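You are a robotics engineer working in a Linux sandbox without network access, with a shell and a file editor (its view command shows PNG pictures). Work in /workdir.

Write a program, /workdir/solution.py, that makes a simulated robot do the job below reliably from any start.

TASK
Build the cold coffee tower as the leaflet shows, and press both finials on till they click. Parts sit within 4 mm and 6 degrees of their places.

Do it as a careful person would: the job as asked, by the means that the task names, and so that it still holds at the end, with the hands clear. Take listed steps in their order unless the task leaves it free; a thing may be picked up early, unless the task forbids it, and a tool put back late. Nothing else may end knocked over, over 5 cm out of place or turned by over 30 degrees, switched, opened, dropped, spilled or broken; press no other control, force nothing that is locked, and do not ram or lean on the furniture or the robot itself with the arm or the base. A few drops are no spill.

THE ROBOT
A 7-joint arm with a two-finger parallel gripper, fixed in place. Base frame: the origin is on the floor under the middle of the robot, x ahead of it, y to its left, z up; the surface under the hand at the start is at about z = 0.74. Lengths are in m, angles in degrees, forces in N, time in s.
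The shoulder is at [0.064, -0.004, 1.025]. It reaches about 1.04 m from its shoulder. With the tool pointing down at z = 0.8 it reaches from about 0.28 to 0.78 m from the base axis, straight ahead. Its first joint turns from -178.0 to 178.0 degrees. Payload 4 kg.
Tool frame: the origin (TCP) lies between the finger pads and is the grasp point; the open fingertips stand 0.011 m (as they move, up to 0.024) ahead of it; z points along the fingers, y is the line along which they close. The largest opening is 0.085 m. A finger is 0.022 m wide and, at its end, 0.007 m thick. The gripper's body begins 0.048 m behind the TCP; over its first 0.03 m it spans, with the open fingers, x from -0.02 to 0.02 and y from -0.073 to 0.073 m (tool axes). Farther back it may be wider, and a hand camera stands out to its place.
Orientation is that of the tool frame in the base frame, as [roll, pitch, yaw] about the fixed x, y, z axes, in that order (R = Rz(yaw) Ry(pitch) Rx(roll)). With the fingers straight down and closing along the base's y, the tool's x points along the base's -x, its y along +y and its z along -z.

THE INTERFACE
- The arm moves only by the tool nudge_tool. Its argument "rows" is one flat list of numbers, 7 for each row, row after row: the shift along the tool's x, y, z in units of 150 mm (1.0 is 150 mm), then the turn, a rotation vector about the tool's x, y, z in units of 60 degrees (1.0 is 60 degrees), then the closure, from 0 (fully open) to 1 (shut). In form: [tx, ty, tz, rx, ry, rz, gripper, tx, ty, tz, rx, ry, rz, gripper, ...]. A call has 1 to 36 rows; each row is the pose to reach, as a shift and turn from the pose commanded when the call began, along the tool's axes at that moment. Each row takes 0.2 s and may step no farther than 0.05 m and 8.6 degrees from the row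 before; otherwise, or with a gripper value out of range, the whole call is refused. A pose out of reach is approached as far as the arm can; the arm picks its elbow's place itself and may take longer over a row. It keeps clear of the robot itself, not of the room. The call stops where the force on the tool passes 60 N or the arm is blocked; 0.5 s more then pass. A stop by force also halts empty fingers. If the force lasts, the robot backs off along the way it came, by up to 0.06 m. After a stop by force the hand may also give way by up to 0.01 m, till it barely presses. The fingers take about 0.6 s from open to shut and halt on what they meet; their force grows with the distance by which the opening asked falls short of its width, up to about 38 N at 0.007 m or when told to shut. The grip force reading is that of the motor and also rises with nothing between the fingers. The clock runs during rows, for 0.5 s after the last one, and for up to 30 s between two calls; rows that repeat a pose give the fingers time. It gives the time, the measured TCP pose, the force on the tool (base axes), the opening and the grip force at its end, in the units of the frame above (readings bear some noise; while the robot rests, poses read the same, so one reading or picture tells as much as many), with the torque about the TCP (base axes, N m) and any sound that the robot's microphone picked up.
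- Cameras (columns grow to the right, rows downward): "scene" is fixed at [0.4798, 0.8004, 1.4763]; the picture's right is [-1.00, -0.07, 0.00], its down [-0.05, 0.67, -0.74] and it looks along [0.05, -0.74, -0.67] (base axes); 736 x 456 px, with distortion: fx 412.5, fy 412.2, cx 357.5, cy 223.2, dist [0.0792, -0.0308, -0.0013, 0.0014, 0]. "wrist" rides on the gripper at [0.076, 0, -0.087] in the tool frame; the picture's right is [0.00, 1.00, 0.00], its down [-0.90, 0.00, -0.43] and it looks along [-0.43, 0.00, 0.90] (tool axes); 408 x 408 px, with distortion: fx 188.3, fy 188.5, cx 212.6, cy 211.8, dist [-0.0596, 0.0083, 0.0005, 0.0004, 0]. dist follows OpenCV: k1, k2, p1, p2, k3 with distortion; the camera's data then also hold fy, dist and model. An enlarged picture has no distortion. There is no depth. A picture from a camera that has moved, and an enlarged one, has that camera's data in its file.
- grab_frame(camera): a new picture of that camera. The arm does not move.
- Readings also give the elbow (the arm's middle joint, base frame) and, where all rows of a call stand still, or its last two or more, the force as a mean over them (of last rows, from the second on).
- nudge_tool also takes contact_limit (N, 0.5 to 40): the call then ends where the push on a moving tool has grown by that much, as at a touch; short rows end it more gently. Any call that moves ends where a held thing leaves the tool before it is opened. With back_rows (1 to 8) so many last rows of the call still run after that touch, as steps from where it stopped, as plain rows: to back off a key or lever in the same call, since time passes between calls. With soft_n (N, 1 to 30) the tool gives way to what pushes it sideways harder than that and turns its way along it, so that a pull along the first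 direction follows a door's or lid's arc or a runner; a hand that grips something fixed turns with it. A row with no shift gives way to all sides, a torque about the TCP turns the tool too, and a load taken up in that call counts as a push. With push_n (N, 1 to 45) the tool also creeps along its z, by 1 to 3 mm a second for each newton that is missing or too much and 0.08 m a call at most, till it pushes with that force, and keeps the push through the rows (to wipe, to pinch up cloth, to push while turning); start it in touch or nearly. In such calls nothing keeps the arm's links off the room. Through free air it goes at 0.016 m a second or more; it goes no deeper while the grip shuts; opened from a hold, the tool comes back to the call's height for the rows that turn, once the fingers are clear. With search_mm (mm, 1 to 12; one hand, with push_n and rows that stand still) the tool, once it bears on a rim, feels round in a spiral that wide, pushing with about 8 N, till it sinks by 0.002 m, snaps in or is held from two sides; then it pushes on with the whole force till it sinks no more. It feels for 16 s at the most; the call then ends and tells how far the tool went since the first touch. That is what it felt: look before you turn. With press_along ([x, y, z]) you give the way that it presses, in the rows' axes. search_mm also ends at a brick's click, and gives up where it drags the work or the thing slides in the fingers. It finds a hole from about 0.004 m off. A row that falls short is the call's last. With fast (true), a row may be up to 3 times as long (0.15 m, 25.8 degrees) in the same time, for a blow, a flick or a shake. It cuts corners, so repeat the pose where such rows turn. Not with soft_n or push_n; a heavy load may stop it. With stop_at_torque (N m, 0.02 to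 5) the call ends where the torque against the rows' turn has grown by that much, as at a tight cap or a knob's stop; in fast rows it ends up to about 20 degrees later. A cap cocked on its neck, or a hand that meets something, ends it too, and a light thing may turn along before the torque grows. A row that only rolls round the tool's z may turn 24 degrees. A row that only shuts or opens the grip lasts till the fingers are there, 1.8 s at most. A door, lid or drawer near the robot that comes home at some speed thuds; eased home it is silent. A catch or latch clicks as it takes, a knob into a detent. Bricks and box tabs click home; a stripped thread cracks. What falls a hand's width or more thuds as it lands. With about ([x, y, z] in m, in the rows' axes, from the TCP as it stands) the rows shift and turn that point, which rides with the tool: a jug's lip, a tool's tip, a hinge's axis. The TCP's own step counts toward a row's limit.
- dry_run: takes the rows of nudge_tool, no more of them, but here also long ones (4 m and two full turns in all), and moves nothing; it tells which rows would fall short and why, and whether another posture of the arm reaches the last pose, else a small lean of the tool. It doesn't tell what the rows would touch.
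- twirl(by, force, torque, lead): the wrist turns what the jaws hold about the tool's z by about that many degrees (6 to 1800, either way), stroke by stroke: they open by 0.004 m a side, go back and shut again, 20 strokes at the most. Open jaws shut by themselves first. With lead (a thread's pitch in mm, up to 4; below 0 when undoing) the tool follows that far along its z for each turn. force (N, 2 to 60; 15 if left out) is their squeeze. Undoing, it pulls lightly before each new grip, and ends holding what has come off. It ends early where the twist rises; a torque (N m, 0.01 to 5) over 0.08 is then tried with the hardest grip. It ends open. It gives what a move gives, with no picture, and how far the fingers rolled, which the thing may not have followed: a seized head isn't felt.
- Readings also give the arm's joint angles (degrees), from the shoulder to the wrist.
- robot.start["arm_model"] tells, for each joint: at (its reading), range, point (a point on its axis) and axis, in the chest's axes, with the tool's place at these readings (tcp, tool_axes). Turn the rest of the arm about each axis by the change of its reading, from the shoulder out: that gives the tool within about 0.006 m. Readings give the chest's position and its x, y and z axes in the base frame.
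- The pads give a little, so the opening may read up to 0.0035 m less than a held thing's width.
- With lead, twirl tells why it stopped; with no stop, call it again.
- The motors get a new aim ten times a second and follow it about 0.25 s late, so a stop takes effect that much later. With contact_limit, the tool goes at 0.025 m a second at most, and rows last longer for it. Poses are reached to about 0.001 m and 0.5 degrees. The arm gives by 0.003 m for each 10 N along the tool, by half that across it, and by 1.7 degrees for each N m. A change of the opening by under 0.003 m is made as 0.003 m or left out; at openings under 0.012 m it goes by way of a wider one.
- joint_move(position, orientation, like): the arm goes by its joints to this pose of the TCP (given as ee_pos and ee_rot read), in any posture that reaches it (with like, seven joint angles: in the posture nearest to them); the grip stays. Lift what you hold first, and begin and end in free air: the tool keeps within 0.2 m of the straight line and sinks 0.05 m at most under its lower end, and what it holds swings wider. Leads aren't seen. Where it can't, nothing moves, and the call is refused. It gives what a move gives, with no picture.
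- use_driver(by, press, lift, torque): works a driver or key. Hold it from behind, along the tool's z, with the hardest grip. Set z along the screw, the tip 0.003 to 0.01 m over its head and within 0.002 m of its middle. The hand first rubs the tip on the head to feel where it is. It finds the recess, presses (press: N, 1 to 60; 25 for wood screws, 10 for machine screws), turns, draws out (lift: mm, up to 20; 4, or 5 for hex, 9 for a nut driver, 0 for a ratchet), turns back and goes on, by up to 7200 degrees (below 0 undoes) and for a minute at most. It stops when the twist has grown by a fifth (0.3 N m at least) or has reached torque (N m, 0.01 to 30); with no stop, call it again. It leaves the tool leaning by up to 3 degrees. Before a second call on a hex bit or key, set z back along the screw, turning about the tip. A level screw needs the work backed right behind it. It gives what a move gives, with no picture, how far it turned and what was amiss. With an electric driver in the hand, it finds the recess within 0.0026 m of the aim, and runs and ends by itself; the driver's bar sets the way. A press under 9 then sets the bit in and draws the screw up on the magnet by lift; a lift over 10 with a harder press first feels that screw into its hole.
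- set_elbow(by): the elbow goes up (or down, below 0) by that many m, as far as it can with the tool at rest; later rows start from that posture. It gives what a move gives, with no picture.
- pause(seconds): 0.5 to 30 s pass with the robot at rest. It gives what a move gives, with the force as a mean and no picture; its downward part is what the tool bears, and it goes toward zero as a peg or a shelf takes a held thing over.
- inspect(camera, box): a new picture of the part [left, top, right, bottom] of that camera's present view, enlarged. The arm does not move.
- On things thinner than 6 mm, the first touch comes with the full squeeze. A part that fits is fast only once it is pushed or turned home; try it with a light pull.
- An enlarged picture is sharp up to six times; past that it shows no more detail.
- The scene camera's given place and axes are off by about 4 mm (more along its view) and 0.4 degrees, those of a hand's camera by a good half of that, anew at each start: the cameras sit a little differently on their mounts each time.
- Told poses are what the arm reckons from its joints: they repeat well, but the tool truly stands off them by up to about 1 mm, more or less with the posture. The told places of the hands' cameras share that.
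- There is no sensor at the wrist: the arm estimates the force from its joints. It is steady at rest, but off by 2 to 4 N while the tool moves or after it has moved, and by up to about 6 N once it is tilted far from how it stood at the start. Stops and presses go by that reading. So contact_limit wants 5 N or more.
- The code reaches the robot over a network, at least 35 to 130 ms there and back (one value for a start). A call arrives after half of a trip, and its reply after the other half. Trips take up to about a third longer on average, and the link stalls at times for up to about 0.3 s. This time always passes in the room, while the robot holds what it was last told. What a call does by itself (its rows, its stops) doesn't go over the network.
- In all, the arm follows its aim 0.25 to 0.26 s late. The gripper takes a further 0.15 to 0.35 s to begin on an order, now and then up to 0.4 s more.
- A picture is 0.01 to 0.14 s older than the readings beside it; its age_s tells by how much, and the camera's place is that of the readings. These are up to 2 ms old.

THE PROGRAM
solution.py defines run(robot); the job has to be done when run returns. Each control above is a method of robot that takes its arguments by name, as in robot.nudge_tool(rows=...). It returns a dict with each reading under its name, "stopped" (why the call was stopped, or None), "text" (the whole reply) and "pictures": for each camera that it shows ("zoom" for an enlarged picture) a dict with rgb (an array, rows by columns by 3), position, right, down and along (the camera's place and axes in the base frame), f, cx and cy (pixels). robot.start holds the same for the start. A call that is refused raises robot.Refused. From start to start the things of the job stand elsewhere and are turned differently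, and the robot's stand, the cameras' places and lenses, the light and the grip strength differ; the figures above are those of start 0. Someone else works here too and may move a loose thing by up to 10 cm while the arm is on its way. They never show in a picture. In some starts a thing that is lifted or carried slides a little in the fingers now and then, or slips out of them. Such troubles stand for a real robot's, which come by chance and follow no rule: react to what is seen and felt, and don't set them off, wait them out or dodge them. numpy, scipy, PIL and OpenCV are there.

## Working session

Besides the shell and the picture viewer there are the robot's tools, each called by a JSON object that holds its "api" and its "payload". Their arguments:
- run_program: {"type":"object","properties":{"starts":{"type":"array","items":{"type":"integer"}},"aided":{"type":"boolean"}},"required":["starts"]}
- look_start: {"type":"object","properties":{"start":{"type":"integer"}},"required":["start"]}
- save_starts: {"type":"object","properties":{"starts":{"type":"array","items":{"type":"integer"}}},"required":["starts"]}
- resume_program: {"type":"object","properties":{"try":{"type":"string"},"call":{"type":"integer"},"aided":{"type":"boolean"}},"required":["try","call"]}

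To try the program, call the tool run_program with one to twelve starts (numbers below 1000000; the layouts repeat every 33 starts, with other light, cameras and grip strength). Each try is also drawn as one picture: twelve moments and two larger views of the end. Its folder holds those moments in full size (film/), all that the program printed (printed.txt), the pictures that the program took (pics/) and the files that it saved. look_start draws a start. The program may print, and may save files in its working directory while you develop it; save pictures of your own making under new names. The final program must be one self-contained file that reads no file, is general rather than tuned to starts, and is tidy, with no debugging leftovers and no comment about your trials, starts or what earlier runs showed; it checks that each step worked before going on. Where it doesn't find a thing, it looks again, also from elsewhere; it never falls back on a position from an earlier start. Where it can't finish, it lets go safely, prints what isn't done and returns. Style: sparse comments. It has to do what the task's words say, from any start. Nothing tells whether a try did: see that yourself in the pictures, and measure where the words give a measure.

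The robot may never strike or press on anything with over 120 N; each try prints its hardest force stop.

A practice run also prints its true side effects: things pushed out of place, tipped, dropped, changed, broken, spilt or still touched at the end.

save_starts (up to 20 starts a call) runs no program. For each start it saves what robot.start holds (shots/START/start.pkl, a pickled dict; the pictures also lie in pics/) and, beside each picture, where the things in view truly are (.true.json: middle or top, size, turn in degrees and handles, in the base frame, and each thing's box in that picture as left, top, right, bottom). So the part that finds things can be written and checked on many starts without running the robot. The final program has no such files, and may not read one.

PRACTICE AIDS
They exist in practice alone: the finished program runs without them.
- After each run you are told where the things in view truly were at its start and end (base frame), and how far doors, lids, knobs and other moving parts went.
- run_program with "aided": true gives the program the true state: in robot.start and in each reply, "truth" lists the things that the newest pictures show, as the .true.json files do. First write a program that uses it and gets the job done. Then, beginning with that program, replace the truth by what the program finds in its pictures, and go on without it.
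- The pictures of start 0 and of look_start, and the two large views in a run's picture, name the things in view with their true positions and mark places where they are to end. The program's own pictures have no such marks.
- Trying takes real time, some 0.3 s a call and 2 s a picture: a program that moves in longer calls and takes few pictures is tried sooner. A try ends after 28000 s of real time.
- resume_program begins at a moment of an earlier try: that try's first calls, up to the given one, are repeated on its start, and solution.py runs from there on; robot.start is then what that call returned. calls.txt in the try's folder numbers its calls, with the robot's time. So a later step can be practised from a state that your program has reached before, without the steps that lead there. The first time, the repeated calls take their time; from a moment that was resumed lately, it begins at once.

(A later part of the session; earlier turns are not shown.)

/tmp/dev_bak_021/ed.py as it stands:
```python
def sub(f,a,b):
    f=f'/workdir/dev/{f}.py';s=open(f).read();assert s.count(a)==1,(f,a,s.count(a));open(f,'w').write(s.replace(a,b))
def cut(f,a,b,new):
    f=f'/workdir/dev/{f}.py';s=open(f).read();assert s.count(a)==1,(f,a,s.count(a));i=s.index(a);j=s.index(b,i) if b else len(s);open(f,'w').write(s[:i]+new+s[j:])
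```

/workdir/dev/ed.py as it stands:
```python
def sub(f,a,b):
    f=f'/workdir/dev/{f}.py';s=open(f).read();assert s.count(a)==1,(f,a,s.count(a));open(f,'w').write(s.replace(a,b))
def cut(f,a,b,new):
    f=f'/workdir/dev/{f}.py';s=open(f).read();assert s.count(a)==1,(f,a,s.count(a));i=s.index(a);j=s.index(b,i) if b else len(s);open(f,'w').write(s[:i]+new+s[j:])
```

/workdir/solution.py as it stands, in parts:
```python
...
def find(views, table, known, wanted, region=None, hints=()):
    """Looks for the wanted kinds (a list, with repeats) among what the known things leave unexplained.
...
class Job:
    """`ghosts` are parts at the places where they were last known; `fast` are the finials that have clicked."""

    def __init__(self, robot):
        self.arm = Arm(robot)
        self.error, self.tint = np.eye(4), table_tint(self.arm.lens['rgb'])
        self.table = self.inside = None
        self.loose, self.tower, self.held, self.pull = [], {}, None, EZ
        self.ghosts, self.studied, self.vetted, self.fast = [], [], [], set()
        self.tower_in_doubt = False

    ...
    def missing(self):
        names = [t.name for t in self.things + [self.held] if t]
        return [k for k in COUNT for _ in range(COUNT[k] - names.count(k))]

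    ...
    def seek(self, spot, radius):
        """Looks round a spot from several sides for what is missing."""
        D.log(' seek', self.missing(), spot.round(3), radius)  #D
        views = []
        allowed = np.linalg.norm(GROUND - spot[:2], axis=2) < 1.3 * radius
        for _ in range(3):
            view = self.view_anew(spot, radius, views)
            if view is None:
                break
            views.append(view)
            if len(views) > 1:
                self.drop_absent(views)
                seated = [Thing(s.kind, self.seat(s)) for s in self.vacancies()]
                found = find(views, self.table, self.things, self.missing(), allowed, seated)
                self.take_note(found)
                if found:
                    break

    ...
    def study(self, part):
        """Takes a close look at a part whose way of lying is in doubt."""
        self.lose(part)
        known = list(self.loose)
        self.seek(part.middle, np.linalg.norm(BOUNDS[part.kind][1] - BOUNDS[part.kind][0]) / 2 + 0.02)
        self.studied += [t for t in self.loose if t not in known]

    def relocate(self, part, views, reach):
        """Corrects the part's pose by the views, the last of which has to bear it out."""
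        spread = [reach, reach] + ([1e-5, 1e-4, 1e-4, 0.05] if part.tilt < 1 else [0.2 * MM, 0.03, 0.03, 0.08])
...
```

```bash
cd /workdir; sed -n 303,475p dev/m8_job.py
```

```text
        parts = [self.tower[s] for s in focus]
        centre = parts[0].middle
        near = sorted((t for t in self.tower.values() if t not in parts), key=lambda t: cKDTree(t.points).query(centre)[0])

        def pose(thing, x):
            own = x[4 + 2 * parts.index(thing):][:2] if thing in parts else (0, 0)
            return frame(turn(EZ, np.degrees(x[3])), centre + x[:3]) @ shifted(thing.T, np.r_[own, 0] - centre)

        seen = [(v, t) for v in views for t in parts + near[:5] if shows(v, t)]
        x, support = fit_edges([(v, t.solids, lambda x, v=v, t=t: inv(v.T) @ pose(t, x), screens_for(t, v, self.things))
                                for v, t in seen], [1.5 * MM, 1.5 * MM, 0.5 * MM, 0.01] + [play] * 2 * len(parts), 2.5 * MM)
        D.log('  tower', D.tw(x[:4]), (x[4:] / MM).round(1), ' '.join(f'{t.kind[:4]}{s:.2f}/{n}' for (_, t), (s, n) in zip(seen, support)))  #D
        overall = sum(s * n for s, n in support) / (1 + sum(n for _, n in support))
        x[2] = 0
        for thing in self.tower.values() if overall > STANDING else ():
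            thing.T = pose(thing, x)
        return overall

    # ------------------------------------------------------------ handling

    def seat(self, step):
        """Where the step's part belongs: on the parts below it as they stand, and as near plumb as its play allows."""
        T = self.tower[STEPS[0]].T @ frame(p=[step.x * MM, 0, step.z * MM])
        if supports(step) != STEPS[:1]:
            below = np.array([(self.tower[s].T if s in self.tower else self.seat(s))[:3, 3] for s in supports(step)])
            off = below[:, :2].mean(0) - T[:2, 3]
            play = (0.25 if step.x or step.kind == 'shelf' else 0.8) * MM
            T[:2, 3] += off * (1 - play / max(np.linalg.norm(off), play))
            if step.kind == 'shelf':
                T[:3, :3] = swing(T[:3, 0], (below[1] - below[0]) * [1, 1, 0]) @ T[:3, :3]
        return T

    def plan_for(self, part, step, bound=np.inf, without=None):
        """The best way to take the part for the step, with the tower as it will then stand."""
        before, after = STEPS[:STEPS.index(step)], STEPS[STEPS.index(step):]
        used = {s.kind for s in before} - {s.kind for s in after}
        things = [t for t in self.others(without or part) + self.ghosts if t not in self.loose or t.kind not in used]
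        room = Room(self.arm.kinematics, things + [Thing(s.kind, self.seat(s)) for s in before if s not in self.tower])
        ledge = {'shelf': -np.inf, 'finial': 2 * MM}.get(step.kind, 0 if step.x else step.depth * MM)
        return plan_pick(room, part, [self.seat(step)], self.arm.joints, rise_of(step), ledge, bound)

    def stand_off(self, T, q):
        """The poses back along the tool's axis that the arm can reach, farthest first, with their joint angles."""
        poses = np.array([backed(T, d) for d in (STAND_OFF, 0.06, 0.035)])
        qs, ok = self.arm.kinematics.solve(poses, q)
        ok &= self.room().self_clearance(poses) > 0.01
        ok[-1] = True
        return list(zip(poses[ok], qs[ok]))

    def take(self, plan):
        arm, part = self.arm, plan.part
        grasp = inv(part.T) @ plan.pose
        D.log(f' take {part.kind} c{plan.cost:.1f} lean {angle(grasp[:3, 2], -EZ) * np.sign(grasp[2, 0]):.0f}', (grasp[:3, 3] / MM).round(), 'q', np.degrees(plan.q).round())  #D
        arm.opening = plan.opening
        if not any(self.travel(T, q) for T, q in self.stand_off(plan.pose, plan.q)):
            raise Trouble(f'no clear way to the {part.kind}')
        away = arm.pose
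        views = [self.look(WHOLE_BOX)]
        if self.drop_absent(views):
            raise Trouble('something has been moved')
        self.relocate(part, views, 5 * MM)
        try:
            arm.move(backed(part.T @ grasp, 0.035))
            self.relocate(part, views + [self.look(arm.box_for(part.points, 0.008))], 2.5 * MM)
            pick, aside = part.T @ grasp, self.room(part).way_out(part)
            if self.room(part).access(pick, part, aside)[0] <= 0:
                raise Trouble(f'no room round the {part.kind}')
            arm.move(backed(pick, 0.033))
            arm.feel(pick, step=5 * MM)
            if arm.is_off(pick, 4 * MM, 3):
                self.lose(part)
                raise Trouble(f'the hand met something at the {part.kind}')
            arm.grip(0)
            D.log('  gap', arm.gap, D.tw(inv(pick) @ arm.pose), quiet=True)  #D
            if abs(arm.gap - width_of(part.kind)) > 3.5 * MM:
                self.lose(part)
                raise Trouble(f'the fingers missed the {part.kind}')
        except Trouble:
            arm.grip(plan.opening)
            arm.move(away, step=0.015)
            raise
        self.loose.remove(part)
        self.held, self.pull = Thing(part.kind, inv(grasp)), -pick[2, :3]
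        if aside.any():
            arm.move(shifted(pick, aside), step=0.008)
        arm.move(shifted(pick, aside + EZ * LIFT), step=0.012)
        self.check_hold()
        self.draw_in()

    def draw_in(self):
        """Brings a part that was lifted near the table's edge farther over the table while it is still low."""
        arm, room = self.arm, self.room()

        def margin(shift):
            return min(0.15, self.margin(carry(arm.pose, self.held.middle) + shift))

        shifts = [u * d for d in (0.05, 0.08, 0.11) for u in ring(12) if margin(u * d) > margin(0 * u) + 0.035]
        for shift in sorted(shifts, key=lambda s: -margin(s)):
            q, ok = arm.kinematics.solve(np.array([shifted(arm.pose, shift * t) for t in np.linspace(0, 1, 9)]), arm.joints)
            clear = room.clearances(q, arm.gap, self.load)[0]
            if ok.all() and clear.min() > min(clear[0] - MM, 0.015):
                D.log('  draw in', shift.round(2), margin(0 * shift).round(2))  #D
                arm.move(shifted(arm.pose, shift), step=0.025)
                return self.check_hold()

    def lookouts(self, hover, q, marks):
        """Poses at and beside hover from which the marks show past the hand and its load, best first."""
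        poses = np.array([hover] + [shifted(hover, u * 0.042) for u in ring(8) @ swing(EX, hover[:3, 1] * [1, 1, 0]).T])
        qs, ok = self.arm.kinematics.solve(poses, q)
        clear = self.room().clearances(qs, self.arm.gap, self.load)[0]
        ok &= clear > min(clear[0], 0.012) - MM
        ok[0] = True
        seen = []
        for T in poses:
            eye = (T @ MOUNT)[:3, 3]
            screens = (hand_solids(self.arm.gap), T), (self.held.solids, T @ self.held.T)
            free = np.all([np.isinf(cast(*s, eye, unit(marks - eye))[0]) for s in screens], 0)
            seen.append(np.mean(free & (unit(marks - eye) @ (T @ MOUNT)[:3, 2] > 0.75)))
        seen[0] += 0.2
        return [(poses[i], qs[i]) for i in np.argsort(seen)[::-1] if ok[i]]

    def sight(self, step):
        """Brings the held part over its place and measures both; returns the plan and the part's goal."""
        arm, rise = self.arm, rise_of(step)
        entry = self.seat(step)[:3, 3] + EZ * step.depth * MM
        marks = np.vstack([self.tower[s].points for s in supports(step)])
        marks = marks[(marks[:, 2] > entry[2] - 0.025)
                      & (np.linalg.norm(marks - entry, axis=1) < (0.09 if step.kind == 'shelf' else 0.04))]
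        looks = 0
        for plan in plan_place(self.room(), self.held, [self.seat(step)], arm.joints, rise)[:4]:
            spin = inv(self.seat(step)) @ plan.part.T
            for T, q in self.lookouts(shifted(plan.pose, EZ * rise), plan.q, marks)[:2]:
                if looks < 2 and self.travel(T, q):
                    D.log(f' put c{plan.cost:.1f}', 'q', np.degrees(plan.q).round())  #D
                    looks += 1
                    view = self.look(arm.box_for(np.vstack([marks, carry(arm.pose, self.held.points)]), 0.012))
                    self.fit_grip(view)
                    if self.fit_tower([view], supports(step), 0.4 * MM) > STANDING:
                        return plan, self.seat(step) @ spin
        self.tower_in_doubt |= looks > 0
        raise Trouble('the tower is not as it was' if looks else f'no way to set the {step.kind} in its place')

    def put_on(self, step):
        """Sets the held part at its place on the tower, trying a little to each side if it doesn't go in."""
        arm, depth = self.arm, step.depth * MM
        arm.clicked = False
        for offset in np.array([0 * EX, 0 * EX, EX, -EX, EY, -EY, 2 * EX, -2 * EX]) * 1.8 * MM:
            plan, goal = self.sight(step)
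            goal = shifted(goal, swing(EY, plan.pose[:3, 1] * [1, 1, 0]) @ offset)
            place = goal @ inv(self.held.T)
            if self.room().access(place, Thing(step.kind, goal))[0] <= 0:
                continue
            hover, home = shifted(place, EZ * (depth + HOVER)), place[2, 3] + (8 if step.kind == 'finial' else 2.5) * MM
            arm.move(hover, step=0.025)
            for limit in (8, 13):
                if arm.pose[2, 3] > home:
                    arm.feel(shifted(place, -EZ * 2 * MM), limit)
                    self.check_hold()
                    D.log('  inserted', ((arm.pose[:3, 3] - place[:3, 3]) / MM).round(1), arm.force, arm.stopped and 'touch')  #D
            if arm.pose[2, 3] <= home:
                self.tower[step] = Thing(step.kind, goal)
                if step.kind == 'finial':
                    self.press_held(step, place)
                return self.let_go(plan.opening)
            arm.move(hover, step=0.01)
        raise Trouble(f'the {step.kind} does not go home')

    def press_held(self, step, place):
        arm = self.arm
        arm.feel(shifted(place, -EZ * 0.011), 35, 1.5 * MM)
        D.log('  pressed', ((arm.pose[:3, 3] - place[:3, 3]) / MM).round(1), arm.force, arm.clicked)  #D
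        arm.send([arm.pose] * 2)
        if arm.clicked:
```

```bash
cd /workdir; cat dev/m4_find.py
```

```text
# ---------------------------------------------------------------- finding things

CELL = 5 * MM
CORNER = np.array([0.1, -0.8])
CELLS = (180, 320)
GROUND = np.indices(CELLS).transpose(1, 2, 0) * CELL + CORNER
LEVEL, LEVELS = 6 * MM, 26
STUBBY = ('funnel', 'valve', 'finial')
ROOM = [GREEN, PINE, WHITE, BLACK, GROUNDS, STEEL, PAPER]
RESTS = {'funnel': (0, 55, 90, 180), 'valve': (0, 52, 90, 180), 'beaker': (0, 47, 90, 180),
         'flask': (0, 56, 90, 180), 'lid': (0, 90, 143), 'disc': (0, 90), 'basket': (0, 85, 180), 'carafe': (0, 90, 180),
         'finial': (0, 90), 'leaflet': (60,), **{f'{size} post': (0, 90) for size in ('short', 'medium', 'long')}}
SHOULDER = {'funnel': 26 * MM, 'valve': 26 * MM, 'beaker': 15 * MM, 'flask': 14 * MM}


def cell_of(point):
    return tuple(np.clip((point[:2] - CORNER) / CELL, 0, np.subtract(CELLS, 1)).astype(int))


def cast(solids, T, eye, rays):
    """Distances and colours where rays from eye meet solids that stand at T."""
    eye, rays = carry(inv(T), eye), rays @ T[:3, :3]
    t, colour = (np.array(a) for a in zip(*[s.trace(eye, rays) for s in solids]))
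    return t.min(0), colour[t.argmin(0), np.arange(len(rays))]


def hand_solids(gap):
    return [Board((b[1] - b[0]) / MM, BLACK, at=np.r_[b[:, :2].mean(0), b[0, 2]] / MM)
            for b in hand_boxes(gap)[:10]]


def hand_screens(view):
    load = [(view.held.solids, view.tool @ view.held.T)] if view.held else []
    return [(hand_solids(view.gap), view.tool)] + load


class Canvas:
    """A view at half size, with the distance and the likelihood of what explains each pixel so far."""

    def __init__(self, view, table, things=()):
        self.view, self.eye = view, view.T[:3, 3]
        self.ll = view.likelihoods()
        self.shape = self.ll.shape[:2]
        u = np.indices(self.shape)[::-1].transpose(1, 2, 0) * 2 + 0.5
        self.rays = unit(np.dstack([(u - view.c) / view.f, np.ones(self.shape)]) @ view.T[:3, :3].T)
        self.P = np.array([[view.f, 0, view.c[0] - 0.5], [0, view.f, view.c[1] - 0.5], [0, 0, 2]]) @ inv(view.T)[:3]
        self.depth = (self.eye[2] - TABLE + 0.004) / np.maximum(-self.rays[..., 2], 1e-3)
        i = np.rint((self.eye[:2] + self.rays[..., :2] * self.depth[..., None] - CORNER) / CELL).astype(int)
        on_table = table[i[..., 0].clip(0, CELLS[0] - 1), i[..., 1].clip(0, CELLS[1] - 1)]
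        room = np.maximum(self.ll[..., ROOM].max(2), self.ll.max(2) - 2.5)
        self.best = np.where(on_table, self.ll[..., GREEN], room)
        hand = np.min([cast(*s, self.eye, self.rays.reshape(-1, 3))[0] for s in hand_screens(view)], 0)
        self.depth[ndimage.binary_dilation(np.isfinite(hand).reshape(self.shape), iterations=2)] = 0
        for thing in things:
            self.add(thing)

    def pixels(self, points):
        h = points @ self.P[:, :3].T + self.P[:, 3]
        return h[..., :2] / np.maximum(h[..., 2:], 1e-3)

    def cover(self, thing):
        """The pixels in which the thing would show: rows, columns, distances and colours."""
        u = self.pixels(thing.points)
        low, high = (np.clip(a, 0, self.shape[::-1]).astype(int) for a in (u.min(0) - 2, u.max(0) + 4))
        y, x = np.mgrid[low[1]:high[1], low[0]:high[0]].reshape(2, -1)
        t, colour = cast(thing.solids, thing.T, self.eye, self.rays[y, x]) if len(y) else (y, y)
        front = t <= self.depth[y, x]
        return y[front], x[front], t[front], colour[front]

    def add(self, thing):
        y, x, t, colour = self.cover(thing)
        self.depth[y, x] = t
        self.best[y, x] = np.maximum(self.ll[y, x, colour], self.ll[y, x].max(1) - 0.7 if thing.kind == 'leaflet' else -9)

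    def bareness(self, thing):
        """For each pixel of the thing, how much better the table's colour fits than its own."""
        y, x, _, colour = self.cover(thing)
        return self.ll[y, x, GREEN] - self.ll[y, x, colour]

    def gain(self, points, colour):
        """How much better the pixels of these points are explained by their colours."""
        u = np.rint(self.pixels(points)).astype(int)
        x, y = u[..., 0].clip(0, self.shape[1] - 1), u[..., 1].clip(0, self.shape[0] - 1)
        shown = (x == u[..., 0]) & (y == u[..., 1]) & (np.linalg.norm(points - self.eye, axis=-1) < self.depth[y, x] + 0.004)
        return shown * (self.ll[y, x, colour] - self.best[y, x])


def table_top(views):
    """Which cells of the ground plan belong to the table."""
    votes = np.zeros(CELLS)
    for view in views:
        canvas = Canvas(view, np.ones(CELLS, bool))
        seen = canvas.depth > 0
        votes += plan_of(canvas, (seen * np.where(canvas.ll.argmax(2) == GREEN, 1, -0.5)).astype(np.float32), TABLE)
    labels, _ = ndimage.label(ndimage.binary_opening(votes > 0.2, iterations=2))
    sizes = np.bincount(labels.ravel(), minlength=2)
    cells = np.argwhere(labels == 1 + sizes[1:].argmax())[:, ::-1].astype(np.int32)
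    mask = np.zeros(CELLS, np.uint8)
    return cv2.fillConvexPoly(mask, cv2.convexHull(cells), 1) > 0 if len(cells) else mask > 0


def plan_of(canvas, image, z):
    """An image of the canvas as it falls on the ground plan at height z."""
    H = canvas.P @ [[0, CELL, CORNER[0]], [CELL, 0, CORNER[1]], [0, 0, z], [0, 0, 1]]
    return cv2.warpPerspective(image, H, CELLS[::-1], flags=cv2.INTER_LINEAR | cv2.WARP_INVERSE_MAP)


def resting(kind, tilt, axis=EX):
    """The pose of a thing that rests at this tilt on z = 0, with its middle over the origin."""
    R = turn(axis, tilt)
    middle = R @ BOUNDS[kind].mean(0)
    return frame(R, [-middle[0], -middle[1], -(SKIN[kind][0] @ R[2]).min()])


def footing(kind, tilt, xy, things):
    """The height on which a thing with its middle at each xy would rest."""
    z = np.full(len(xy), TABLE)
    for board in things:
        if board.kind in BOARDS[1:] and kind not in BOARDS:
            slab = board.solids[0]
            p = carry(inv(board.T), np.c_[xy, z])
            top = board.T[2, 3] + 2 * slab.half[2]
            z[(np.abs(p[:, :2]) < slab.half[:2]).all(1)] = top
            for x, r in slab.holes:
                if r > 0.01 and tilt == 0 and kind in SHOULDER:
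                    z[np.hypot(p[:, 0] - x, p[:, 1]) < 0.008] = max(TABLE, top - SHOULDER[kind])
    return z


def colour_volume(canvases, floor):
    """For each level over the floor and each cell, how much each material there would add to explaining the pictures."""
    volume = np.zeros((LEVELS, *CELLS, len(SAMPLES)), np.float32)
    for c in canvases:
        gain = np.maximum(c.ll - c.best[..., None], -2.5) * (c.depth > 0)[..., None]
        layers = [np.ascontiguousarray(gain[..., k:k + 4]) for k in range(0, len(SAMPLES), 4)]
        aside = ((GROUND - c.eye[:2]) ** 2).sum(2)
        for level, z in enumerate(floor + LEVEL * np.arange(LEVELS)):
            shown = plan_of(c, c.depth.astype(np.float32), z) + 0.006 > np.sqrt(aside + (z - c.eye[2]) ** 2)
            volume[level] += np.dstack([plan_of(c, layer, z) for layer in layers]) * shown[..., None]
    return volume


def matches(volume, floor, thing, spots, rng):
    """The thing, turned about the vertical and set on those of the spots where its colours fit best."""
    kind, wide, upright = thing.kind, thing.kind in BOARDS, not 1 < thing.tilt < 179
    points, shades = [], []
    for eye in ring(5) * 0.16 + EZ * 0.4:
        rays = unit(rng.choice(thing.points, 30 if wide else 16) - eye)
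        t, colour = cast(thing.solids, thing.T, eye, rays)
        hit = np.isfinite(t)
        points.append(eye + rays[hit] * t[hit, None])
        shades.append(colour[hit])
    points, shades = np.vstack(points), np.concatenate(shades)
    low = points[:, 2] < (LEVELS - 1) * LEVEL
    yaws = (np.arange(-130, -49, 5) if kind == 'leaflet' else np.arange(0, 180, 6) if wide
            else np.zeros(1) if upright else np.arange(0, 360, 20))

    def index(p):
        return (np.rint(p / [CELL, CELL, LEVEL]) @ np.array(volume.strides)[[1, 2, 0]] / volume.itemsize).astype(np.int32)

    origins = index(spots - np.r_[CORNER, floor])[:, None]
    scores = np.array([volume.take(origins + index(points[low] @ turn(EZ, yaw).T) + shades[low], mode='clip').mean(1)
                       for yaw in yaws])
    stubby = kind in STUBBY
    for rank in range(7 if 'post' in kind and upright else COUNT[kind] + 1):
        near = np.linalg.norm(spots - spots[scores.max(0).argmax()], axis=1) < (0.05 if wide else 0.025)
        local = scores * near
        for _ in range(1 if wide or upright else 8 if stubby and rank < COUNT[kind] else 2):
            j, i = np.unravel_index(local.argmax(), local.shape)
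            if local[j, i] > 0.3:
                yield Thing(kind, frame(turn(EZ, yaws[j]), spots[i]) @ thing.T)
            local[np.abs((yaws - yaws[j] + 180) % 360 - 180) < (30 if stubby else 90)] = 0
        scores[:, near] = 0


def seeds(canvases, kinds, things, allowed, rng):
    """Likely poses for each kind as it rests on the table or a board, from a dense search of the ground plan."""
    volume = colour_volume(canvases, TABLE)
    evidence = volume[:12].max(0)
    for kind in kinds:
        for board in things:
            if board.kind == 'peg board' and 'post' in kind:
                yield from (Thing(kind, board.T @ frame(p=peg.at + EZ * 0.012)) for peg in board.solids[1:])
            if board.kind == 'rack' and kind in SHOULDER:
                yield from (Thing(kind, board.T @ frame(p=[x, 0, 0.03 - SHOULDER[kind]])) for x, _ in board.solids[0].holes)
        near = allowed & (ndimage.maximum_filter(evidence[..., np.unique(SKIN[kind][2])].max(2), 5) > 1.5)
        xy = GROUND[::2, ::2][near[::2, ::2]] if kind in BOARDS else GROUND[near]
        for tilt in RESTS.get(kind, (0,)) if len(xy) else ():
            spots = np.c_[xy, footing(kind, tilt, xy, things)]
            yield from matches(volume, TABLE, Thing(kind, resting(kind, tilt)), spots, rng)


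def stray_seeds(canvases, kinds, things, allowed, rng):
    """Likely poses at any tilt and height, for parts that may be caught on other things."""
    within = [t.points[:, 2].max() for t in things if t.kind != 'leaflet' and allowed[cell_of(t.middle)]]
    for floor in np.arange(TABLE - 0.03, max(within, default=0) + 0.01, 0.09):
        volume = colour_volume(canvases, floor)
        for kind in kinds:
            evidence = ndimage.uniform_filter(volume[..., np.unique(SKIN[kind][2])].max(3), 3)[5:21] * allowed
            best = np.argpartition(evidence.ravel(), -2000)[-2000:]
            level, i, j = np.unravel_index(best[evidence.ravel()[best] > 1], evidence.shape)
            spots = np.c_[GROUND[i, j], floor + (level + 5) * LEVEL]
            for tilt in (range(-60, 61, 30) if kind == 'shelf' else range(0, 181, 30)) if len(spots) else ():
                centred = frame(turn(EX, tilt)) @ frame(p=-BOUNDS[kind].mean(0))
                yield from matches(volume, floor, Thing(kind, centred), spots, rng)


def settle(thing, canvases, spread, rng):
    """Shifts and turns a thing about its middle till its colours lie best on the pictures."""
    skin, normals, colours = SKIN[thing.kind]
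    pick = rng.permutation(len(skin))[:900 if thing.kind in BOARDS else 450]
    middle = thing.middle
    p, n, colours = carry(thing.T, skin[pick]), normals[pick] @ thing.T[:3, :3].T, colours[pick]
    samples = []
    for c in canvases:
        u = c.pixels(p)
        if ((u > 0) & (u < c.shape[::-1])).all(1).any():
            rays = unit(p - c.eye)
            facing = -(rays * n).sum(1)
            free = cast(thing.solids, thing.T, c.eye, rays)[0] > np.linalg.norm(p - c.eye, axis=1) - 2 * MM
            samples.append((c, np.flatnonzero(np.where(facing > 0, free, facing > -0.3))))
    x, width = np.zeros(6), np.array(spread, float)
    for _ in range(9):
        tries = x + rng.normal(size=(40, 6)) * width
        R = np.swapaxes(Rotation.from_rotvec(tries[:, 3:]).as_matrix(), 1, 2)
        points, facings = (p - middle) @ R + middle + tries[:, None, :3], n @ R
        score = np.zeros(len(tries))
        for c, i in samples:
            d = c.eye - points[:, i]
            area = np.maximum(0, (d * facings[:, i]).sum(2)) / (d * d).sum(2) ** 1.5
            score += (area * c.gain(points[:, i], colours[i])).sum(1)
        elite = tries[np.argsort(-score)[:7]]
        x, width = elite.mean(0), 0.5 * width + 0.5 * elite.std(0)
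    return Thing(thing.kind, nudged(thing, x))


def nudged(thing, x):
    middle = thing.middle
    return frame(p=middle) @ twist(x) @ frame(p=-middle) @ thing.T


def worth(thing, canvases):
    """How much the thing adds to explaining the pictures, how far its materials' colours fall
    short on average, and how many pixels show it."""
    gain, miss, count = 0, np.zeros(len(SAMPLES)), np.zeros(len(SAMPLES))
    for c in canvases:
        y, x, _, colour = c.cover(thing)
        if len(y):
            ll = c.ll[y, x, colour]
            gain += (ll - c.best[y, x]).sum()
            miss += np.bincount(colour, c.ll[y, x].max(1) - ll, len(SAMPLES))
            count += np.bincount(colour, minlength=len(SAMPLES))
    weight = count ** 0.3 * (count > 0.03 * count.sum())
    return gain, (weight * miss / np.maximum(count, 1)).sum() / max(weight.sum(), 1), count.sum()


def screens_for(thing, view, others):
    near = [t for t in others if t is not thing and t.kind != 'leaflet'
            and np.linalg.norm(t.middle - thing.middle) < 0.25]
    return [(t.solids, t.T) for t in near] + hand_screens(view)


def shows(view, thing):
    return view.inside(view.pixels(carry(inv(view.T), thing.points[::7]))).sum() > 8


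def refine(thing, views, others, spread, reach=4 * MM):
    """The thing as its edges place it, and how well the edges bear it out."""
    views = [v for v in views if shows(v, thing)]
    x, support = fit_edges([(v, thing.solids, lambda x, v=v: inv(v.T) @ nudged(thing, x), screens_for(thing, v, others))
                            for v in views], spread, reach)
    return Thing(thing.kind, nudged(thing, x)), sum(s * n for s, n in support) / (1 + sum(n for _, n in support))


FLAT = np.array([4 * MM, 4 * MM, 0.5 * MM, 0.005, 0.005, 0.15])
FREE = np.array([4 * MM, 4 * MM, 4 * MM, 0.15, 0.15, 0.15])


def either_way_up(thing, views, others):
    """Decides which way up a flat thing lies, with its height held to that of its footing."""
    spot = np.r_[thing.middle[:2], footing(thing.kind, 0, thing.middle[None, :2], others)]
    if thing.tilt > 8 or thing.T[2, 3] > spot[2] + 5 * MM:
        return thing
    fits = [refine(Thing(thing.kind, shifted(resting(thing.kind, tilt), spot)), views, others, FLAT * [1, 1, 0.1, 0.1, 0.1, 0.1])
            for tilt in (0, 180)]
    return max(fits, key=lambda f: f[1])[0]


def propped(thing):
    """Poses that look about like this upright one, but in which the thing leans on something or lies on it."""
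    spot = frame(turn(EZ, np.degrees(np.arctan2(thing.T[1, 0], thing.T[0, 0]))), thing.T[:3, 3])
    if thing.kind == 'shelf':
        poses = [resting('shelf', tilt) for tilt in (20, -20, 50, -50, 90)]
        poses += [resting('shelf', tilt, EY) for tilt in (7, -7, 18, -18)] + [frame(p=EZ * z * MM) for z in (12, 30)]
    else:
        poses = [resting(thing.kind, 18, axis) for axis in ring(4)]
    return [Thing(thing.kind, spot @ T) for T in poses]


def pin_down(thing, canvases, others, rng):
    """The best fit to the edges from the thing's rough pose, or from others that are easily mistaken for it."""
    views, wide = [c.view for c in canvases], thing.kind in BOARDS
    shifts = (0, -8, 8, -16, 16) if thing.kind == 'peg board' else (0,)
    plain = max((refine(Thing(thing.kind, thing.T @ frame(p=EX * d * MM)), views, others, FLAT * [1, 1, 2, 5, 5, 1],
                        (12 if thing.kind == 'leaflet' else 4) * MM) for d in shifts), key=lambda f: f[1])
    fits = [plain]
    if thing.kind in BANDS and 5 < thing.tilt < 175:
        fits += [refine(thing, views, others, FREE * 0.7, reach * MM) for reach in (2, 4)]
    elif thing.kind in BANDS and thing.tilt < 5 and 0.1 < plain[1] < (0.36 if wide else 0.25):
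        spread = FREE * ([1, 1, 0.5, 0.4, 0.4, 0.2] if wide else 0.7)
        fits += [refine(settle(t, canvases, spread, rng), views, others, FREE * 0.7) for t in propped(thing)]
    return max(fits, key=lambda f: f[1] + (0.05 if thing.tilt < 5 else 0.02) * (f is plain))


def is_borne(thing, others):
    """Whether the thing touches the table or another thing, as it must if it is at rest."""
    height = thing.points[:, 2].min() - TABLE
    return height > -4 * MM and min([height] + [cKDTree(t.points).query(thing.points)[0].min() for t in others]) < 5 * MM


def find(views, table, known, wanted, region=None, hints=()):
    """Looks for the wanted kinds (a list, with repeats) among what the known things leave unexplained.
    Guesses are settled by colour, pinned down by edges and taken up, always the most promising first.
    Within a given region, parts may lie in any way."""
    rng = np.random.default_rng(0)
    canvases = [Canvas(v, table, known) for v in views]
    allowed = ndimage.binary_dilation(table, iterations=3) & (True if region is None else region)
    found, wanted = [], list(wanted)
    small = [k for k in COUNT if k not in BOARDS]
    stages = [('leaflet', 'rack', 'base'), ('peg board', 'shelf'), small]
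    for stage in stages + [BOARDS, small, small] * (region is None):
        kinds = [k for k in stage if k in wanted]
        if not kinds:
            continue
        ranked = [[np.inf, t, None, False] for t in seeds(canvases, kinds, known + found, allowed, rng)]
        ranked += [[np.inf, t, 1, False] for t in hints if t.kind in kinds]
        if region is not None:
            ranked += [[np.inf, t, None, True] for t in stray_seeds(canvases, kinds, known + found, allowed, rng) if t.kind in BANDS]
        while ranked:
            ranked.sort(key=lambda r: r[0])
            claim, thing, trust, stray = ranked.pop()
            if thing.kind not in wanted or claim <= 0:
                continue
            wide = thing.kind in BOARDS
            gain, miss, count = worth(thing, canvases)
            value = gain * np.exp(-0.5 * miss) * (2 if trust is None else trust) * (0.8 if stray else 1)
            if trust is None and not stray:
                value = max(value, 1)
            if value < 0.95 * claim:
                ranked.append([value, thing, trust, stray])
            elif trust is None and stray:
                ranked.append([np.inf, settle(thing, canvases, FREE, rng), 1, True])
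            elif trust is None:
                for width in (5, 2) if thing.kind == 'leaflet' else (1,):
                    thing = settle(thing, canvases, FLAT * [width, width, 0, 0, 0, 0.4 if wide else 1], rng)
                ranked.append([np.inf, thing, 1, False])
                if 5 < thing.tilt < 175 and not wide and thing.kind not in STUBBY:
                    ranked.append([np.inf, settle(thing, canvases, FREE * 1.3, rng), 1, False])
            elif trust == 1:
                thing, support = pin_down(thing, canvases, known + found, rng)
                thing.stats = [round(support, 2), 'stray' * stray]  #D
                if support > (0.2 if stray else 0.14) and (thing.kind not in BANDS or is_borne(thing, known + found) or region is None):
                    ranked.append([np.inf, thing, min(0.99, support / 0.45) * (0.75 if thing.tilt > 110 else 1), stray])
            elif gain > max(400 if stray else 100, 0.6 * count) and miss < max(1.6, 1.2 + trust):
                thing.stats += [round(gain / max(count, 1), 2), round(miss, 2), int(count)]  #D
                found.append(either_way_up(thing, views, known + found) if thing.kind == 'disc' else thing)
                wanted.remove(thing.kind)
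                for c in canvases:
                    c.add(thing)
    return found


PADS = [Board((21.7, b - a, 37.5), BLACK, at=(-0.4, side * (42.9 + (a + b) / 2), -25.3))
        for side in (-1, 1) for a, b in ((0, 1.6), (1.6, 6.8))]


def calibrate(views, boards, fingers):
    """Finds how the camera sits on its mount, from the boards and the finger pads; corrects the views."""
    error = inv(views[0].told) @ views[0].T

    def pose(i, x):
        return nudged(boards[i], np.r_[x[7 + 3 * i:9 + 3 * i], x[6], 0, 0, x[9 + 3 * i]])

    sightings = [(v, PADS, lambda x: inv(MOUNT @ error @ twist(x[:6])), ()) for v in fingers]
    for i, board in enumerate(boards):
        board.T = frame(turn(EZ, np.degrees(np.arctan2(board.T[1, 0], board.T[0, 0]))), np.r_[board.T[:2, 3], TABLE])
        sightings += [(v, board.solids, lambda x, v=v, i=i: inv(v.told @ error @ twist(x[:6])) @ pose(i, x),
                       screens_for(board, v, ())) for v in views if shows(v, board)]
    x, _ = fit_edges(sightings, [3 * MM] * 3 + [0.008] * 3 + [0.5 * MM] + [4 * MM, 4 * MM, 0.03] * len(boards), 5 * MM)
    for i, board in enumerate(boards):
        board.T = pose(i, x)
    for v in views + fingers:
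        v.T = v.told @ error @ twist(x[:6])
    return error @ twist(x[:6])
```

```bash
cd /workdir/dev; cat > /tmp/e1.py <<'EOF'
from ed import *
sub('m8_job', '''    """`ghosts` are parts at the places where they were last known; `fast` are the finials that have clicked."""''',
'''    """`ghosts` are parts at the places where they were last known, `phantoms` are finds that a close look
    did not bear out, and `fast` are the finials that have clicked."""''')
sub('m8_job', '''        self.ghosts, self.studied, self.vetted, self.fast = [], [], [], set()''',
'''        self.ghosts, self.phantoms, self.studied, self.vetted, self.fast = [], [], [], [], set()''')
sub('m8_job', '''                found = find(views, self.table, self.things, self.missing(), allowed, seated)
''', '''                found = [t for t in find(views, self.table, self.things, self.missing(), allowed, seated)
                         if sum(p.kind == t.kind and np.linalg.norm(p.middle - t.middle) < 0.015 for p in self.phantoms) < 2]
''')
sub('m8_job', '''        self.studied += [t for t in self.loose if t not in known]
''', '''        self.studied += [t for t in self.loose if t not in known]
        if part in self.ghosts:
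            self.phantoms.append(part)
''')
EOF
PYTHONPATH=. python3 /tmp/e1.py; cd ..; python3 dev/build.py final; wc solution.py; cat dev/build.py; sed -n 1,330p solution.py
```

```text
2149 lines
  2149  13905 107574 solution.py
import sys,re
mods='m0_head m1_solids m2_parts m4_colour m3_fit m5_arm m4_find m6_plan m7_move m8_job'.split()
s='\n\n\n'.join(open(f'/workdir/dev/{m}.py').read().strip('\n') for m in mods)+'\n'
if 'final' in sys.argv: s=re.sub(r'(?m)^((?:    )*) (?=self)',r'\1',''.join(l for l in s.splitlines(True) if not l.rstrip().endswith('#D')))
else:
    s+='\n\n'+open('/workdir/dev/m9_dev.py').read()
    for a in sys.argv[1:]:
        if a.isupper(): s+=f'{a}=True\n'
        if a.startswith('drop='): s+=f'DROP={a[5:]}\n'
        if a.startswith('stop='): s+=f'STEPS[{a[5:]}:]=[]\n'
open('/workdir/solution.py','w').write(s);compile(s,'solution.py','exec');print(len(s.splitlines()),'lines')
"""Builds the cold coffee tower of the leaflet: finds the parts with the hand camera, plans a grasp
that also suits each part's place, and checks every step by sight and touch."""
from collections import Counter, namedtuple
from functools import cache
from itertools import product

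import cv2
import numpy as np
from scipy import ndimage
from scipy.spatial import cKDTree
from scipy.spatial.transform import Rotation, Slerp

MM = 1e-3
TABLE = 0.74
EX, EY, EZ = np.eye(3)


def unit(v):
    v = np.asarray(v, float)
    return v / np.maximum(np.linalg.norm(v, axis=-1, keepdims=True), 1e-12)


def turn(axis, degrees):
    return Rotation.from_rotvec(unit(axis) * np.radians(degrees)).as_matrix()


def frame(R=None, p=(0, 0, 0)):
    T = np.eye(4)
    T[:3, 3] = p
    if R is not None:
        T[:3, :3] = R
    return T


def inv(T):
    return frame(T[:3, :3].T, -T[:3, :3].T @ T[:3, 3])


def carry(T, points):
    return points @ T[:3, :3].T + T[:3, 3]


def shifted(T, by):
    return frame(T[:3, :3], T[:3, 3] + by)


def angle(a, b):
    return np.degrees(np.arccos(np.clip(unit(a) @ unit(b), -1, 1)))


def swing(a, b):
    """The smallest rotation that takes direction a to direction b."""
    axis = np.cross(a, b)
    if np.linalg.norm(axis) < 1e-9:
        axis = np.cross(a, EX if abs(a[0]) < 0.9 else EY)
    return turn(axis, angle(a, b))


def twist(x):
    return frame(Rotation.from_rotvec(x[3:]).as_matrix(), x[:3])


def untwist(T):
    return np.r_[T[:3, 3], Rotation.from_matrix(T[:3, :3]).as_rotvec()]


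def apart(A, B):
    """The distance (m) and the angle (degrees) between two poses."""
    x = untwist(inv(A) @ B)
    return np.linalg.norm(x[:3]), np.degrees(np.linalg.norm(x[3:]))


def ring(n):
    a = np.linspace(0, 2 * np.pi, n, endpoint=False)
    return np.c_[np.cos(a), np.sin(a), np.zeros(n)]


# ---------------------------------------------------------------- solids

class Lathe:
    """A turned solid. The profile (mm) runs from the foot outward and up, as (r, z, colour)."""

    def __init__(self, profile, at=(0, 0), clear=False):
        self.r, self.z = np.array([p[:2] for p in profile], float).T * MM
        self.colour = []
        for p in profile[:-1]:
            self.colour.append(p[2] if len(p) > 2 else self.colour[-1])
        self.at = np.r_[at, 0] * MM
        self.clear = clear
        self.dr, self.dz = np.diff(self.r), np.diff(self.z)
        self.normal = unit(np.c_[self.dz, -self.dr])

    def edges(self, eye, step):
        eye = eye - self.at
        points, tangents = [], []
        last = len(self.dr) - 1
        for i in np.flatnonzero(self.r > 0):
            a, b = max(i - 1, 0), min(i, last)
            u = ring(max(12, int(2 * np.pi * self.r[i] / step)))
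            p = u * self.r[i] + EZ * self.z[i]
            if a != b and self.normal[a] @ self.normal[b] > 0.9 and self.colour[a] == self.colour[b]:
                facing = [((u * n[0] + EZ * n[1]) * (eye - p)).sum(1) > 0 for n in self.normal[[a, b]]]
                u, p = u[facing[0] != facing[1]], p[facing[0] != facing[1]]
            points.append(p)
            tangents.append(np.c_[-u[:, 1], u[:, 0], u[:, 2]])
        for i in np.flatnonzero(self.normal[:, 0] > 0.1):
            nr, nz = self.normal[i]
            c = (self.r[i] - nz * (eye[2] - self.z[i]) / nr) / max(np.hypot(eye[0], eye[1]), 1e-9)
            n = int(np.hypot(self.dr[i], self.dz[i]) / step + 0.5)
            if abs(c) < 1 and n:
                t = (np.arange(n)[:, None] + 0.5) / n
                for a in np.arctan2(eye[1], eye[0]) + np.array([-1, 1]) * np.arccos(c):
                    u = np.array([np.cos(a), np.sin(a), 0])
                    along = u * self.dr[i] + EZ * self.dz[i]
                    points.append(u * self.r[i] + EZ * self.z[i] + t * along)
                    tangents.append(np.tile(unit(along), (n, 1)))
        return np.vstack(points) + self.at, np.vstack(tangents)

    def trace(self, eye, rays):
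        """How far along each ray the solid is first met, and with which colour."""
        o = eye - self.at
        with np.errstate(all='ignore'):
            k = self.dr / self.dz
            r0 = self.r[:-1] + k * (o[2] - self.z[:-1])
            kz = k * rays[:, 2:]
            a = (rays[:, :2] ** 2).sum(1, keepdims=True) - kz ** 2
            b = (rays[:, :2] @ o[:2])[:, None] - r0 * kz
            root = np.sqrt(b ** 2 - a * (o[:2] @ o[:2] - r0 ** 2))
            t = (-b - np.sign(self.dz) * root) / a
            s = (o[2] + t * rays[:, 2:] - self.z[:-1]) / self.dz
            flat = self.dz == 0
            tf = (self.z[:-1][flat] - o[2]) / rays[:, 2:]
            t[:, flat] = tf
            s[:, flat] = (np.hypot(o[0] + tf * rays[:, :1], o[1] + tf * rays[:, 1:2])
                          - self.r[:-1][flat]) / self.dr[flat]
        t[~((s >= 0) & (s <= 1) & (t > 0))] = np.inf
        return t.min(1), np.array(self.colour)[t.argmin(1)]

    def skin(self, step):
        """Points on the surface, with their normals and colours."""
        points, normals, colours = [], [], []
        for i, (nr, nz) in enumerate(self.normal):
            n = int(np.hypot(self.dr[i], self.dz[i]) / step + 0.7)
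            for t in (np.arange(n) + 0.5) / max(n, 1):
                r = self.r[i] + t * self.dr[i]
                u = ring(max(3, int(2 * np.pi * r / step + 0.5)))
                points.append(u * r + EZ * (self.z[i] + t * self.dz[i]) + self.at)
                normals.append(u * nr + EZ * nz)
                colours += [self.colour[i]] * len(u)
        return np.vstack(points), np.vstack(normals), np.array(colours)


class Board:
    """A box (mm) that stands on z = 0, with upright holes (x, radius) along its middle line."""
    clear = False

    def __init__(self, size, colour, holes=(), at=(0, 0, 0)):
        self.half = np.array(size, float) * MM / 2
        self.mid = np.array(at) * MM + EZ * self.half[2]
        self.colour = colour
        self.holes = np.array(holes, float).reshape(-1, 2) * MM

    def hole_at(self, p):
        index = np.full(len(p), -1)
        for i, (x, r) in enumerate(self.holes):
            index[np.hypot(p[:, 0] - x, p[:, 1]) < r] = i
        return index

    def edges(self, eye, step):
        points, tangents = [], []
        for i, e in enumerate(np.eye(3)):
            n = max(1, int(2 * self.half[i] / step))
            t = (np.arange(n)[:, None] + 0.5) / n * 2 - 1
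            for a, b in ((1, 1), (1, -1), (-1, 1), (-1, -1)):
                points.append((t * e + a * np.roll(e, 1) + b * np.roll(e, 2)) * self.half)
                tangents.append(np.tile(e, (n, 1)))
        for x, r in self.holes:
            u = ring(max(12, int(2 * np.pi * r / step)))
            for z in (-self.half[2], self.half[2]):
                points.append(u * r + [x, 0, z])
                tangents.append(np.c_[-u[:, 1], u[:, 0], u[:, 2]])
        return np.vstack(points) + self.mid, np.vstack(tangents)

    def trace(self, eye, rays):
        o = eye - self.mid
        with np.errstate(all='ignore'):
            a, b = (-self.half - o) / rays, (self.half - o) / rays
            t, out = np.minimum(a, b).max(1), np.maximum(a, b).min(1)
            miss = ~((t < out) & (t > 0))
            first, second = self.hole_at(o + t[:, None] * rays), self.hole_at(o + out[:, None] * rays)
        t = np.where(first >= 0, out, t)
        t[miss | ((first >= 0) & (first == second))] = np.inf
        return t, np.full(len(t), self.colour)

    def skin(self, step):
        points, normals = [], []
        ticks = [((np.arange(n) + 0.5) / n * 2 - 1) for n in np.maximum(1, (2 * self.half / step + 0.5).astype(int))]
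        for i, e in enumerate(np.eye(3)):
            for side in (-1, 1):
                grid = np.meshgrid(*[[side] if j == i else ticks[j] for j in range(3)])
                points.append(np.stack(grid, -1).reshape(-1, 3) * self.half)
                normals.append(np.tile(e * side, (len(points[-1]), 1)))
        points, normals = np.vstack(points), np.vstack(normals)
        keep = self.hole_at(points) < 0
        return points[keep] + self.mid, normals[keep], np.full(keep.sum(), self.colour)


# ---------------------------------------------------------------- the kit (mm; z = 0 at each part's foot)

GREEN, WOOD, BRASS, PINE, WHITE, BLACK, AQUA, BLUE, AMBER, GROUNDS, STEEL, PAPER = range(12)
PIN_X = 70
# Parts that have to be taken in a makeshift way and laid down anew count as kinds of their own.
UPTURNED, WEDGED = 'upturned ', 'wedged '


def post(body):
    return [Lathe([(0, 21, BLACK), (5.5, 21), (5.5, 1.5, BRASS), (7, 0), (11, 0), (11, 20, WOOD), (10.8, body),
                   (5, body, BRASS), (5, body + 28), (3.2, body + 30), (0, body + 30)])]


SOLIDS = {
    'base': [Board((199, 129, 19.6), WOOD), Lathe([(34, 22, BRASS), (34, 23.5), (29.8, 23.5), (29.8, 22)])]
            + [Lathe([(5, 22, BRASS), (5, 38), (3.2, 40), (0, 40)], (x, 0)) for x in (-PIN_X, PIN_X)],
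    'shelf': [Board((176, 56, 12), WOOD, [(-PIN_X, 5.6), (0, 16.8), (PIN_X, 5.6)])],
    'short post': post(50),
    'medium post': post(90),
    'long post': post(115),
    'carafe': [Lathe([(0, 0, AQUA), (26, 0), (27.7, 4), (27.7, 50), (20, 61)], clear=True),
               Lathe([(17, 61, BLACK), (20, 61), (20, 72), (17, 72), (17, 61)])],
    'funnel': [Lathe([(0, 0, WHITE), (2.8, 0), (15.7, 17), (15.7, 26), (22, 26), (25.6, 34), (25.6, 52),
                      (22, 52), (22, 34), (0, 34)])],
    'beaker': [Lathe([(0, 0, AMBER), (13, 0), (15.8, 3), (15.8, 15), (27, 15), (27, 77), (24, 77), (24, 20),
                      (0, 20)], clear=True)],
    'basket': [Lathe([(0, 0, STEEL), (20, 0), (23.1, 6), (23.1, 45), (27.1, 45), (27.1, 57), (24, 57, GROUNDS),
                      (23.6, 49), (0, 49)])],
    'disc': [Lathe([(0, 0, BLACK), (21, 0), (23.2, 3), (23.2, 6), (27.4, 6), (27.4, 15), (0, 15)])],
    'finial': [Lathe([(0, 19, BLACK), (5.5, 19), (5.5, 1.5, BRASS), (7, 0), (11, 0), (11, 19.7), (10.7, 20.1),
                      (9.8, 24.3), (9.1, 25.6), (3.8, 31), (0, 31)])],
    'valve': [Lathe([(0, 0, BRASS), (2.3, 0), (7, 7.5), (7, 14), (13, 14), (15.6, 17), (15.6, 26), (22.6, 26),
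                     (22.6, 48), (18, 48), (16.5, 46.5), (16.5, 33), (0, 33)])],
    'flask': [Lathe([(0, 0, BLUE), (13, 0), (15.8, 3), (15.8, 14), (21, 14), (29, 24), (29, 80), (26, 80),
                     (26, 24), (0, 24)], clear=True)],
    'lid': [Lathe([(0, 0, WOOD), (23, 0), (25.2, 3), (25.2, 7), (29, 7), (29, 12), (26.6, 14), (9, 14, BRASS),
                   (9, 26), (6, 29), (0, 29)])],
    'rack': [Board((310, 80, 30), PINE, [(x, 17.2) for x in (-117, -39, 39, 117)])],
    'peg board': [Board((299, 59.6, 11.5), PINE)]
                 + [Lathe([(4.8, 12, PINE), (4.8, 25), (3, 27), (0, 27)], (x, 0)) for x in range(-125, 126, 50)],
    'leaflet': [Board((420, 297, 3), PAPER, at=(0, 148.5, -3))],
}
COUNT = {kind: 3 if kind == 'shelf' else 2 if kind == 'finial' or 'post' in kind else 1 for kind in SOLIDS}
SOLIDS.update({UPTURNED + kind: SOLIDS[kind] for kind in ('disc', 'lid')})
SOLIDS.update({WEDGED + kind: SOLIDS[kind] for kind in ('carafe', 'funnel', 'beaker', 'basket', 'valve', 'flask', 'lid')})
BOARDS = ('leaflet', 'rack', 'peg board', 'base', 'shelf')
SKIN = {kind: [np.concatenate(a) for a in zip(*[s.skin((8 if kind in BOARDS else 4) * MM) for s in solids])]
        for kind, solids in SOLIDS.items()}
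BOUNDS = {kind: np.array([skin[0].min(0), skin[0].max(0)]) for kind, skin in SKIN.items()}


class Thing:
    def __init__(self, kind, T):
        self.kind, self.T, self.solids = kind, T, SOLIDS[kind]
        self.name = kind.removeprefix(UPTURNED).removeprefix(WEDGED)

    @property
    def middle(self):
        return carry(self.T, BOUNDS[self.kind].mean(0))

    @property
    def tilt(self):
        return angle(self.T[:3, 2], EZ)

    @property
    def points(self):
        return carry(self.T, SKIN[self.kind][0])


def hand_boxes(gap):
    """The hand as boxes (low and high corner, tool frame): first the fingers, then the rest."""
    y = gap / MM / 2
    tip = 24.3 - 13.3 * (y / 42.5) ** 2.7
    finger = [[(-11, y, tip - 38), (11, y + 7.5, tip)], [(-11, y + 7, tip - 45), (11, y + 14, tip - 7)],
              [(-19, y + 4, -80), (19, y + 33, tip - 40)], [(-19, y / 2 + 8, -80), (19, y + 8, tip / 2 - 56)]]
    mirrored = [[(a[0], -b[1], a[2]), (b[0], -a[1], b[2])] for a, b in finger]
    body = [[(-20, -60, -100), (20, 60, -68)], [(-35, -36, -95), (35, 36, -62)], [(-40, -40, -200), (40, 40, -93)],
            [(-58, -17, -122), (-35, 17, -82)], [(35, -14, -130), (97, 14, -80)], [(35, -46, -175), (80, 46, -128)]]
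    return np.array(finger + mirrored + body) * MM


# ---------------------------------------------------------------- colours

TABLE_TINT = np.array([150.0, 175.0, 135.0])
PALETTE = {
    GREEN: '353f25 90ab7c 90ab7c 90ab7c 90ab7c 90ab7c 90ab7c 90ab7c 90ab7c 90ab7c 90ab7c 90ab7c',
    WOOD: '191206 341c0b 58351f 58361f 58361f 5b3922 62402a 65432d 6a4833 6e4e39 7c5e4a aa9282',
    BRASS: '250d03 311801 5d3204 57390d 4a3f15 644408 53562c 725714 755421 9d8337 b6ae55 ccd88f',
    PINE: '5a4421 86693a b3945b b7995e bea265 cbb577 ccb578 cdb87b d0c084 d1c387 d2c58a d3c68b',
    WHITE: '2e2a1f 504b3c 7b7762 817d67 a7a690 a7a690 a7a690 a7a690 a7a690 e7f3e7 e7f3e7 e7f3e7',
    BLACK: '0b0e08 1b1b18 1e1f1b 1e231b 2f302c 2b3931 333b31 383934 50514c 555752 6d706e 6f7270',
    AQUA: '5d7b71 5d7b71 5d7b71 5d7b71 5d7b71 5d7b71 5d7b71 5d7b71 5d7b71 5d7b71 627e73 c0e1e1',
    BLUE: '1d3a59 1d3a59 203b55 1d3a5a 233e56 313c4d 284456 324b53 234964 344e5b 3e554d 7992aa',
    AMBER: '612505 5c290b 5b2e0e 5d2d0d 642b09 5c3515 703008 4e3c20 573a1b 663518 584d2f 605f3c',
    GROUNDS: '060303 0f0906 1a100b 281c14 281c14 281c14 281c14 281c14 281c14 281c14 281c14 281c14',
    STEEL: '33422a 3e4f34 485b3d 485b3d 485b3d 606651 707766 7d8477 8e958d 929a93 a1aaa7 d8e2eb',
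    PAPER: '341f14 705f49 6c604e d3d2c5 d3d2c5 d3d2c5 d3d2c5 d3d2c5 d3d2c5 d3d2c5 d3d2c5 d3d2c5',
}


def table_tint(rgb, last=None):
    """The table's colour in a picture, or else the one last seen. At first the table is the commonest green."""
    p = rgb[::4, ::4, :3].reshape(-1, 3) + 0.5
    hue = np.log(p[:, ::2] / p[:, 1:2])
    green = (hue.sum(1) < -0.18) & (p[:, 1] > 60)
    if green.any():
        usual = np.median(hue[green], axis=0) if last is None else np.log(last[::2] / last[1])
        green &= (np.abs(hue - usual) < [0.08, 0.14]).all(1)
    if green.mean() < 0.04:
        return TABLE_TINT if last is None else last
    p = p[green]
    return np.median(p[p[:, 1] >= np.median(p[:, 1])], axis=0)


def shade(rgb):
    """Colours as brightness and two hues, in steps that can just be told apart."""
    r, g, b = np.moveaxis(np.log(rgb + 16), -1, 0)
    return np.stack([(r + g + b) / 0.6, (r - g) / 0.055, (r / 2 + g / 2 - b) / 0.085], -1).astype(np.float32)


SAMPLES = [shade(np.frombuffer(bytes.fromhex(PALETTE[c]), np.uint8).reshape(-1, 3).astype(float))
           for c in sorted(PALETTE)]
```

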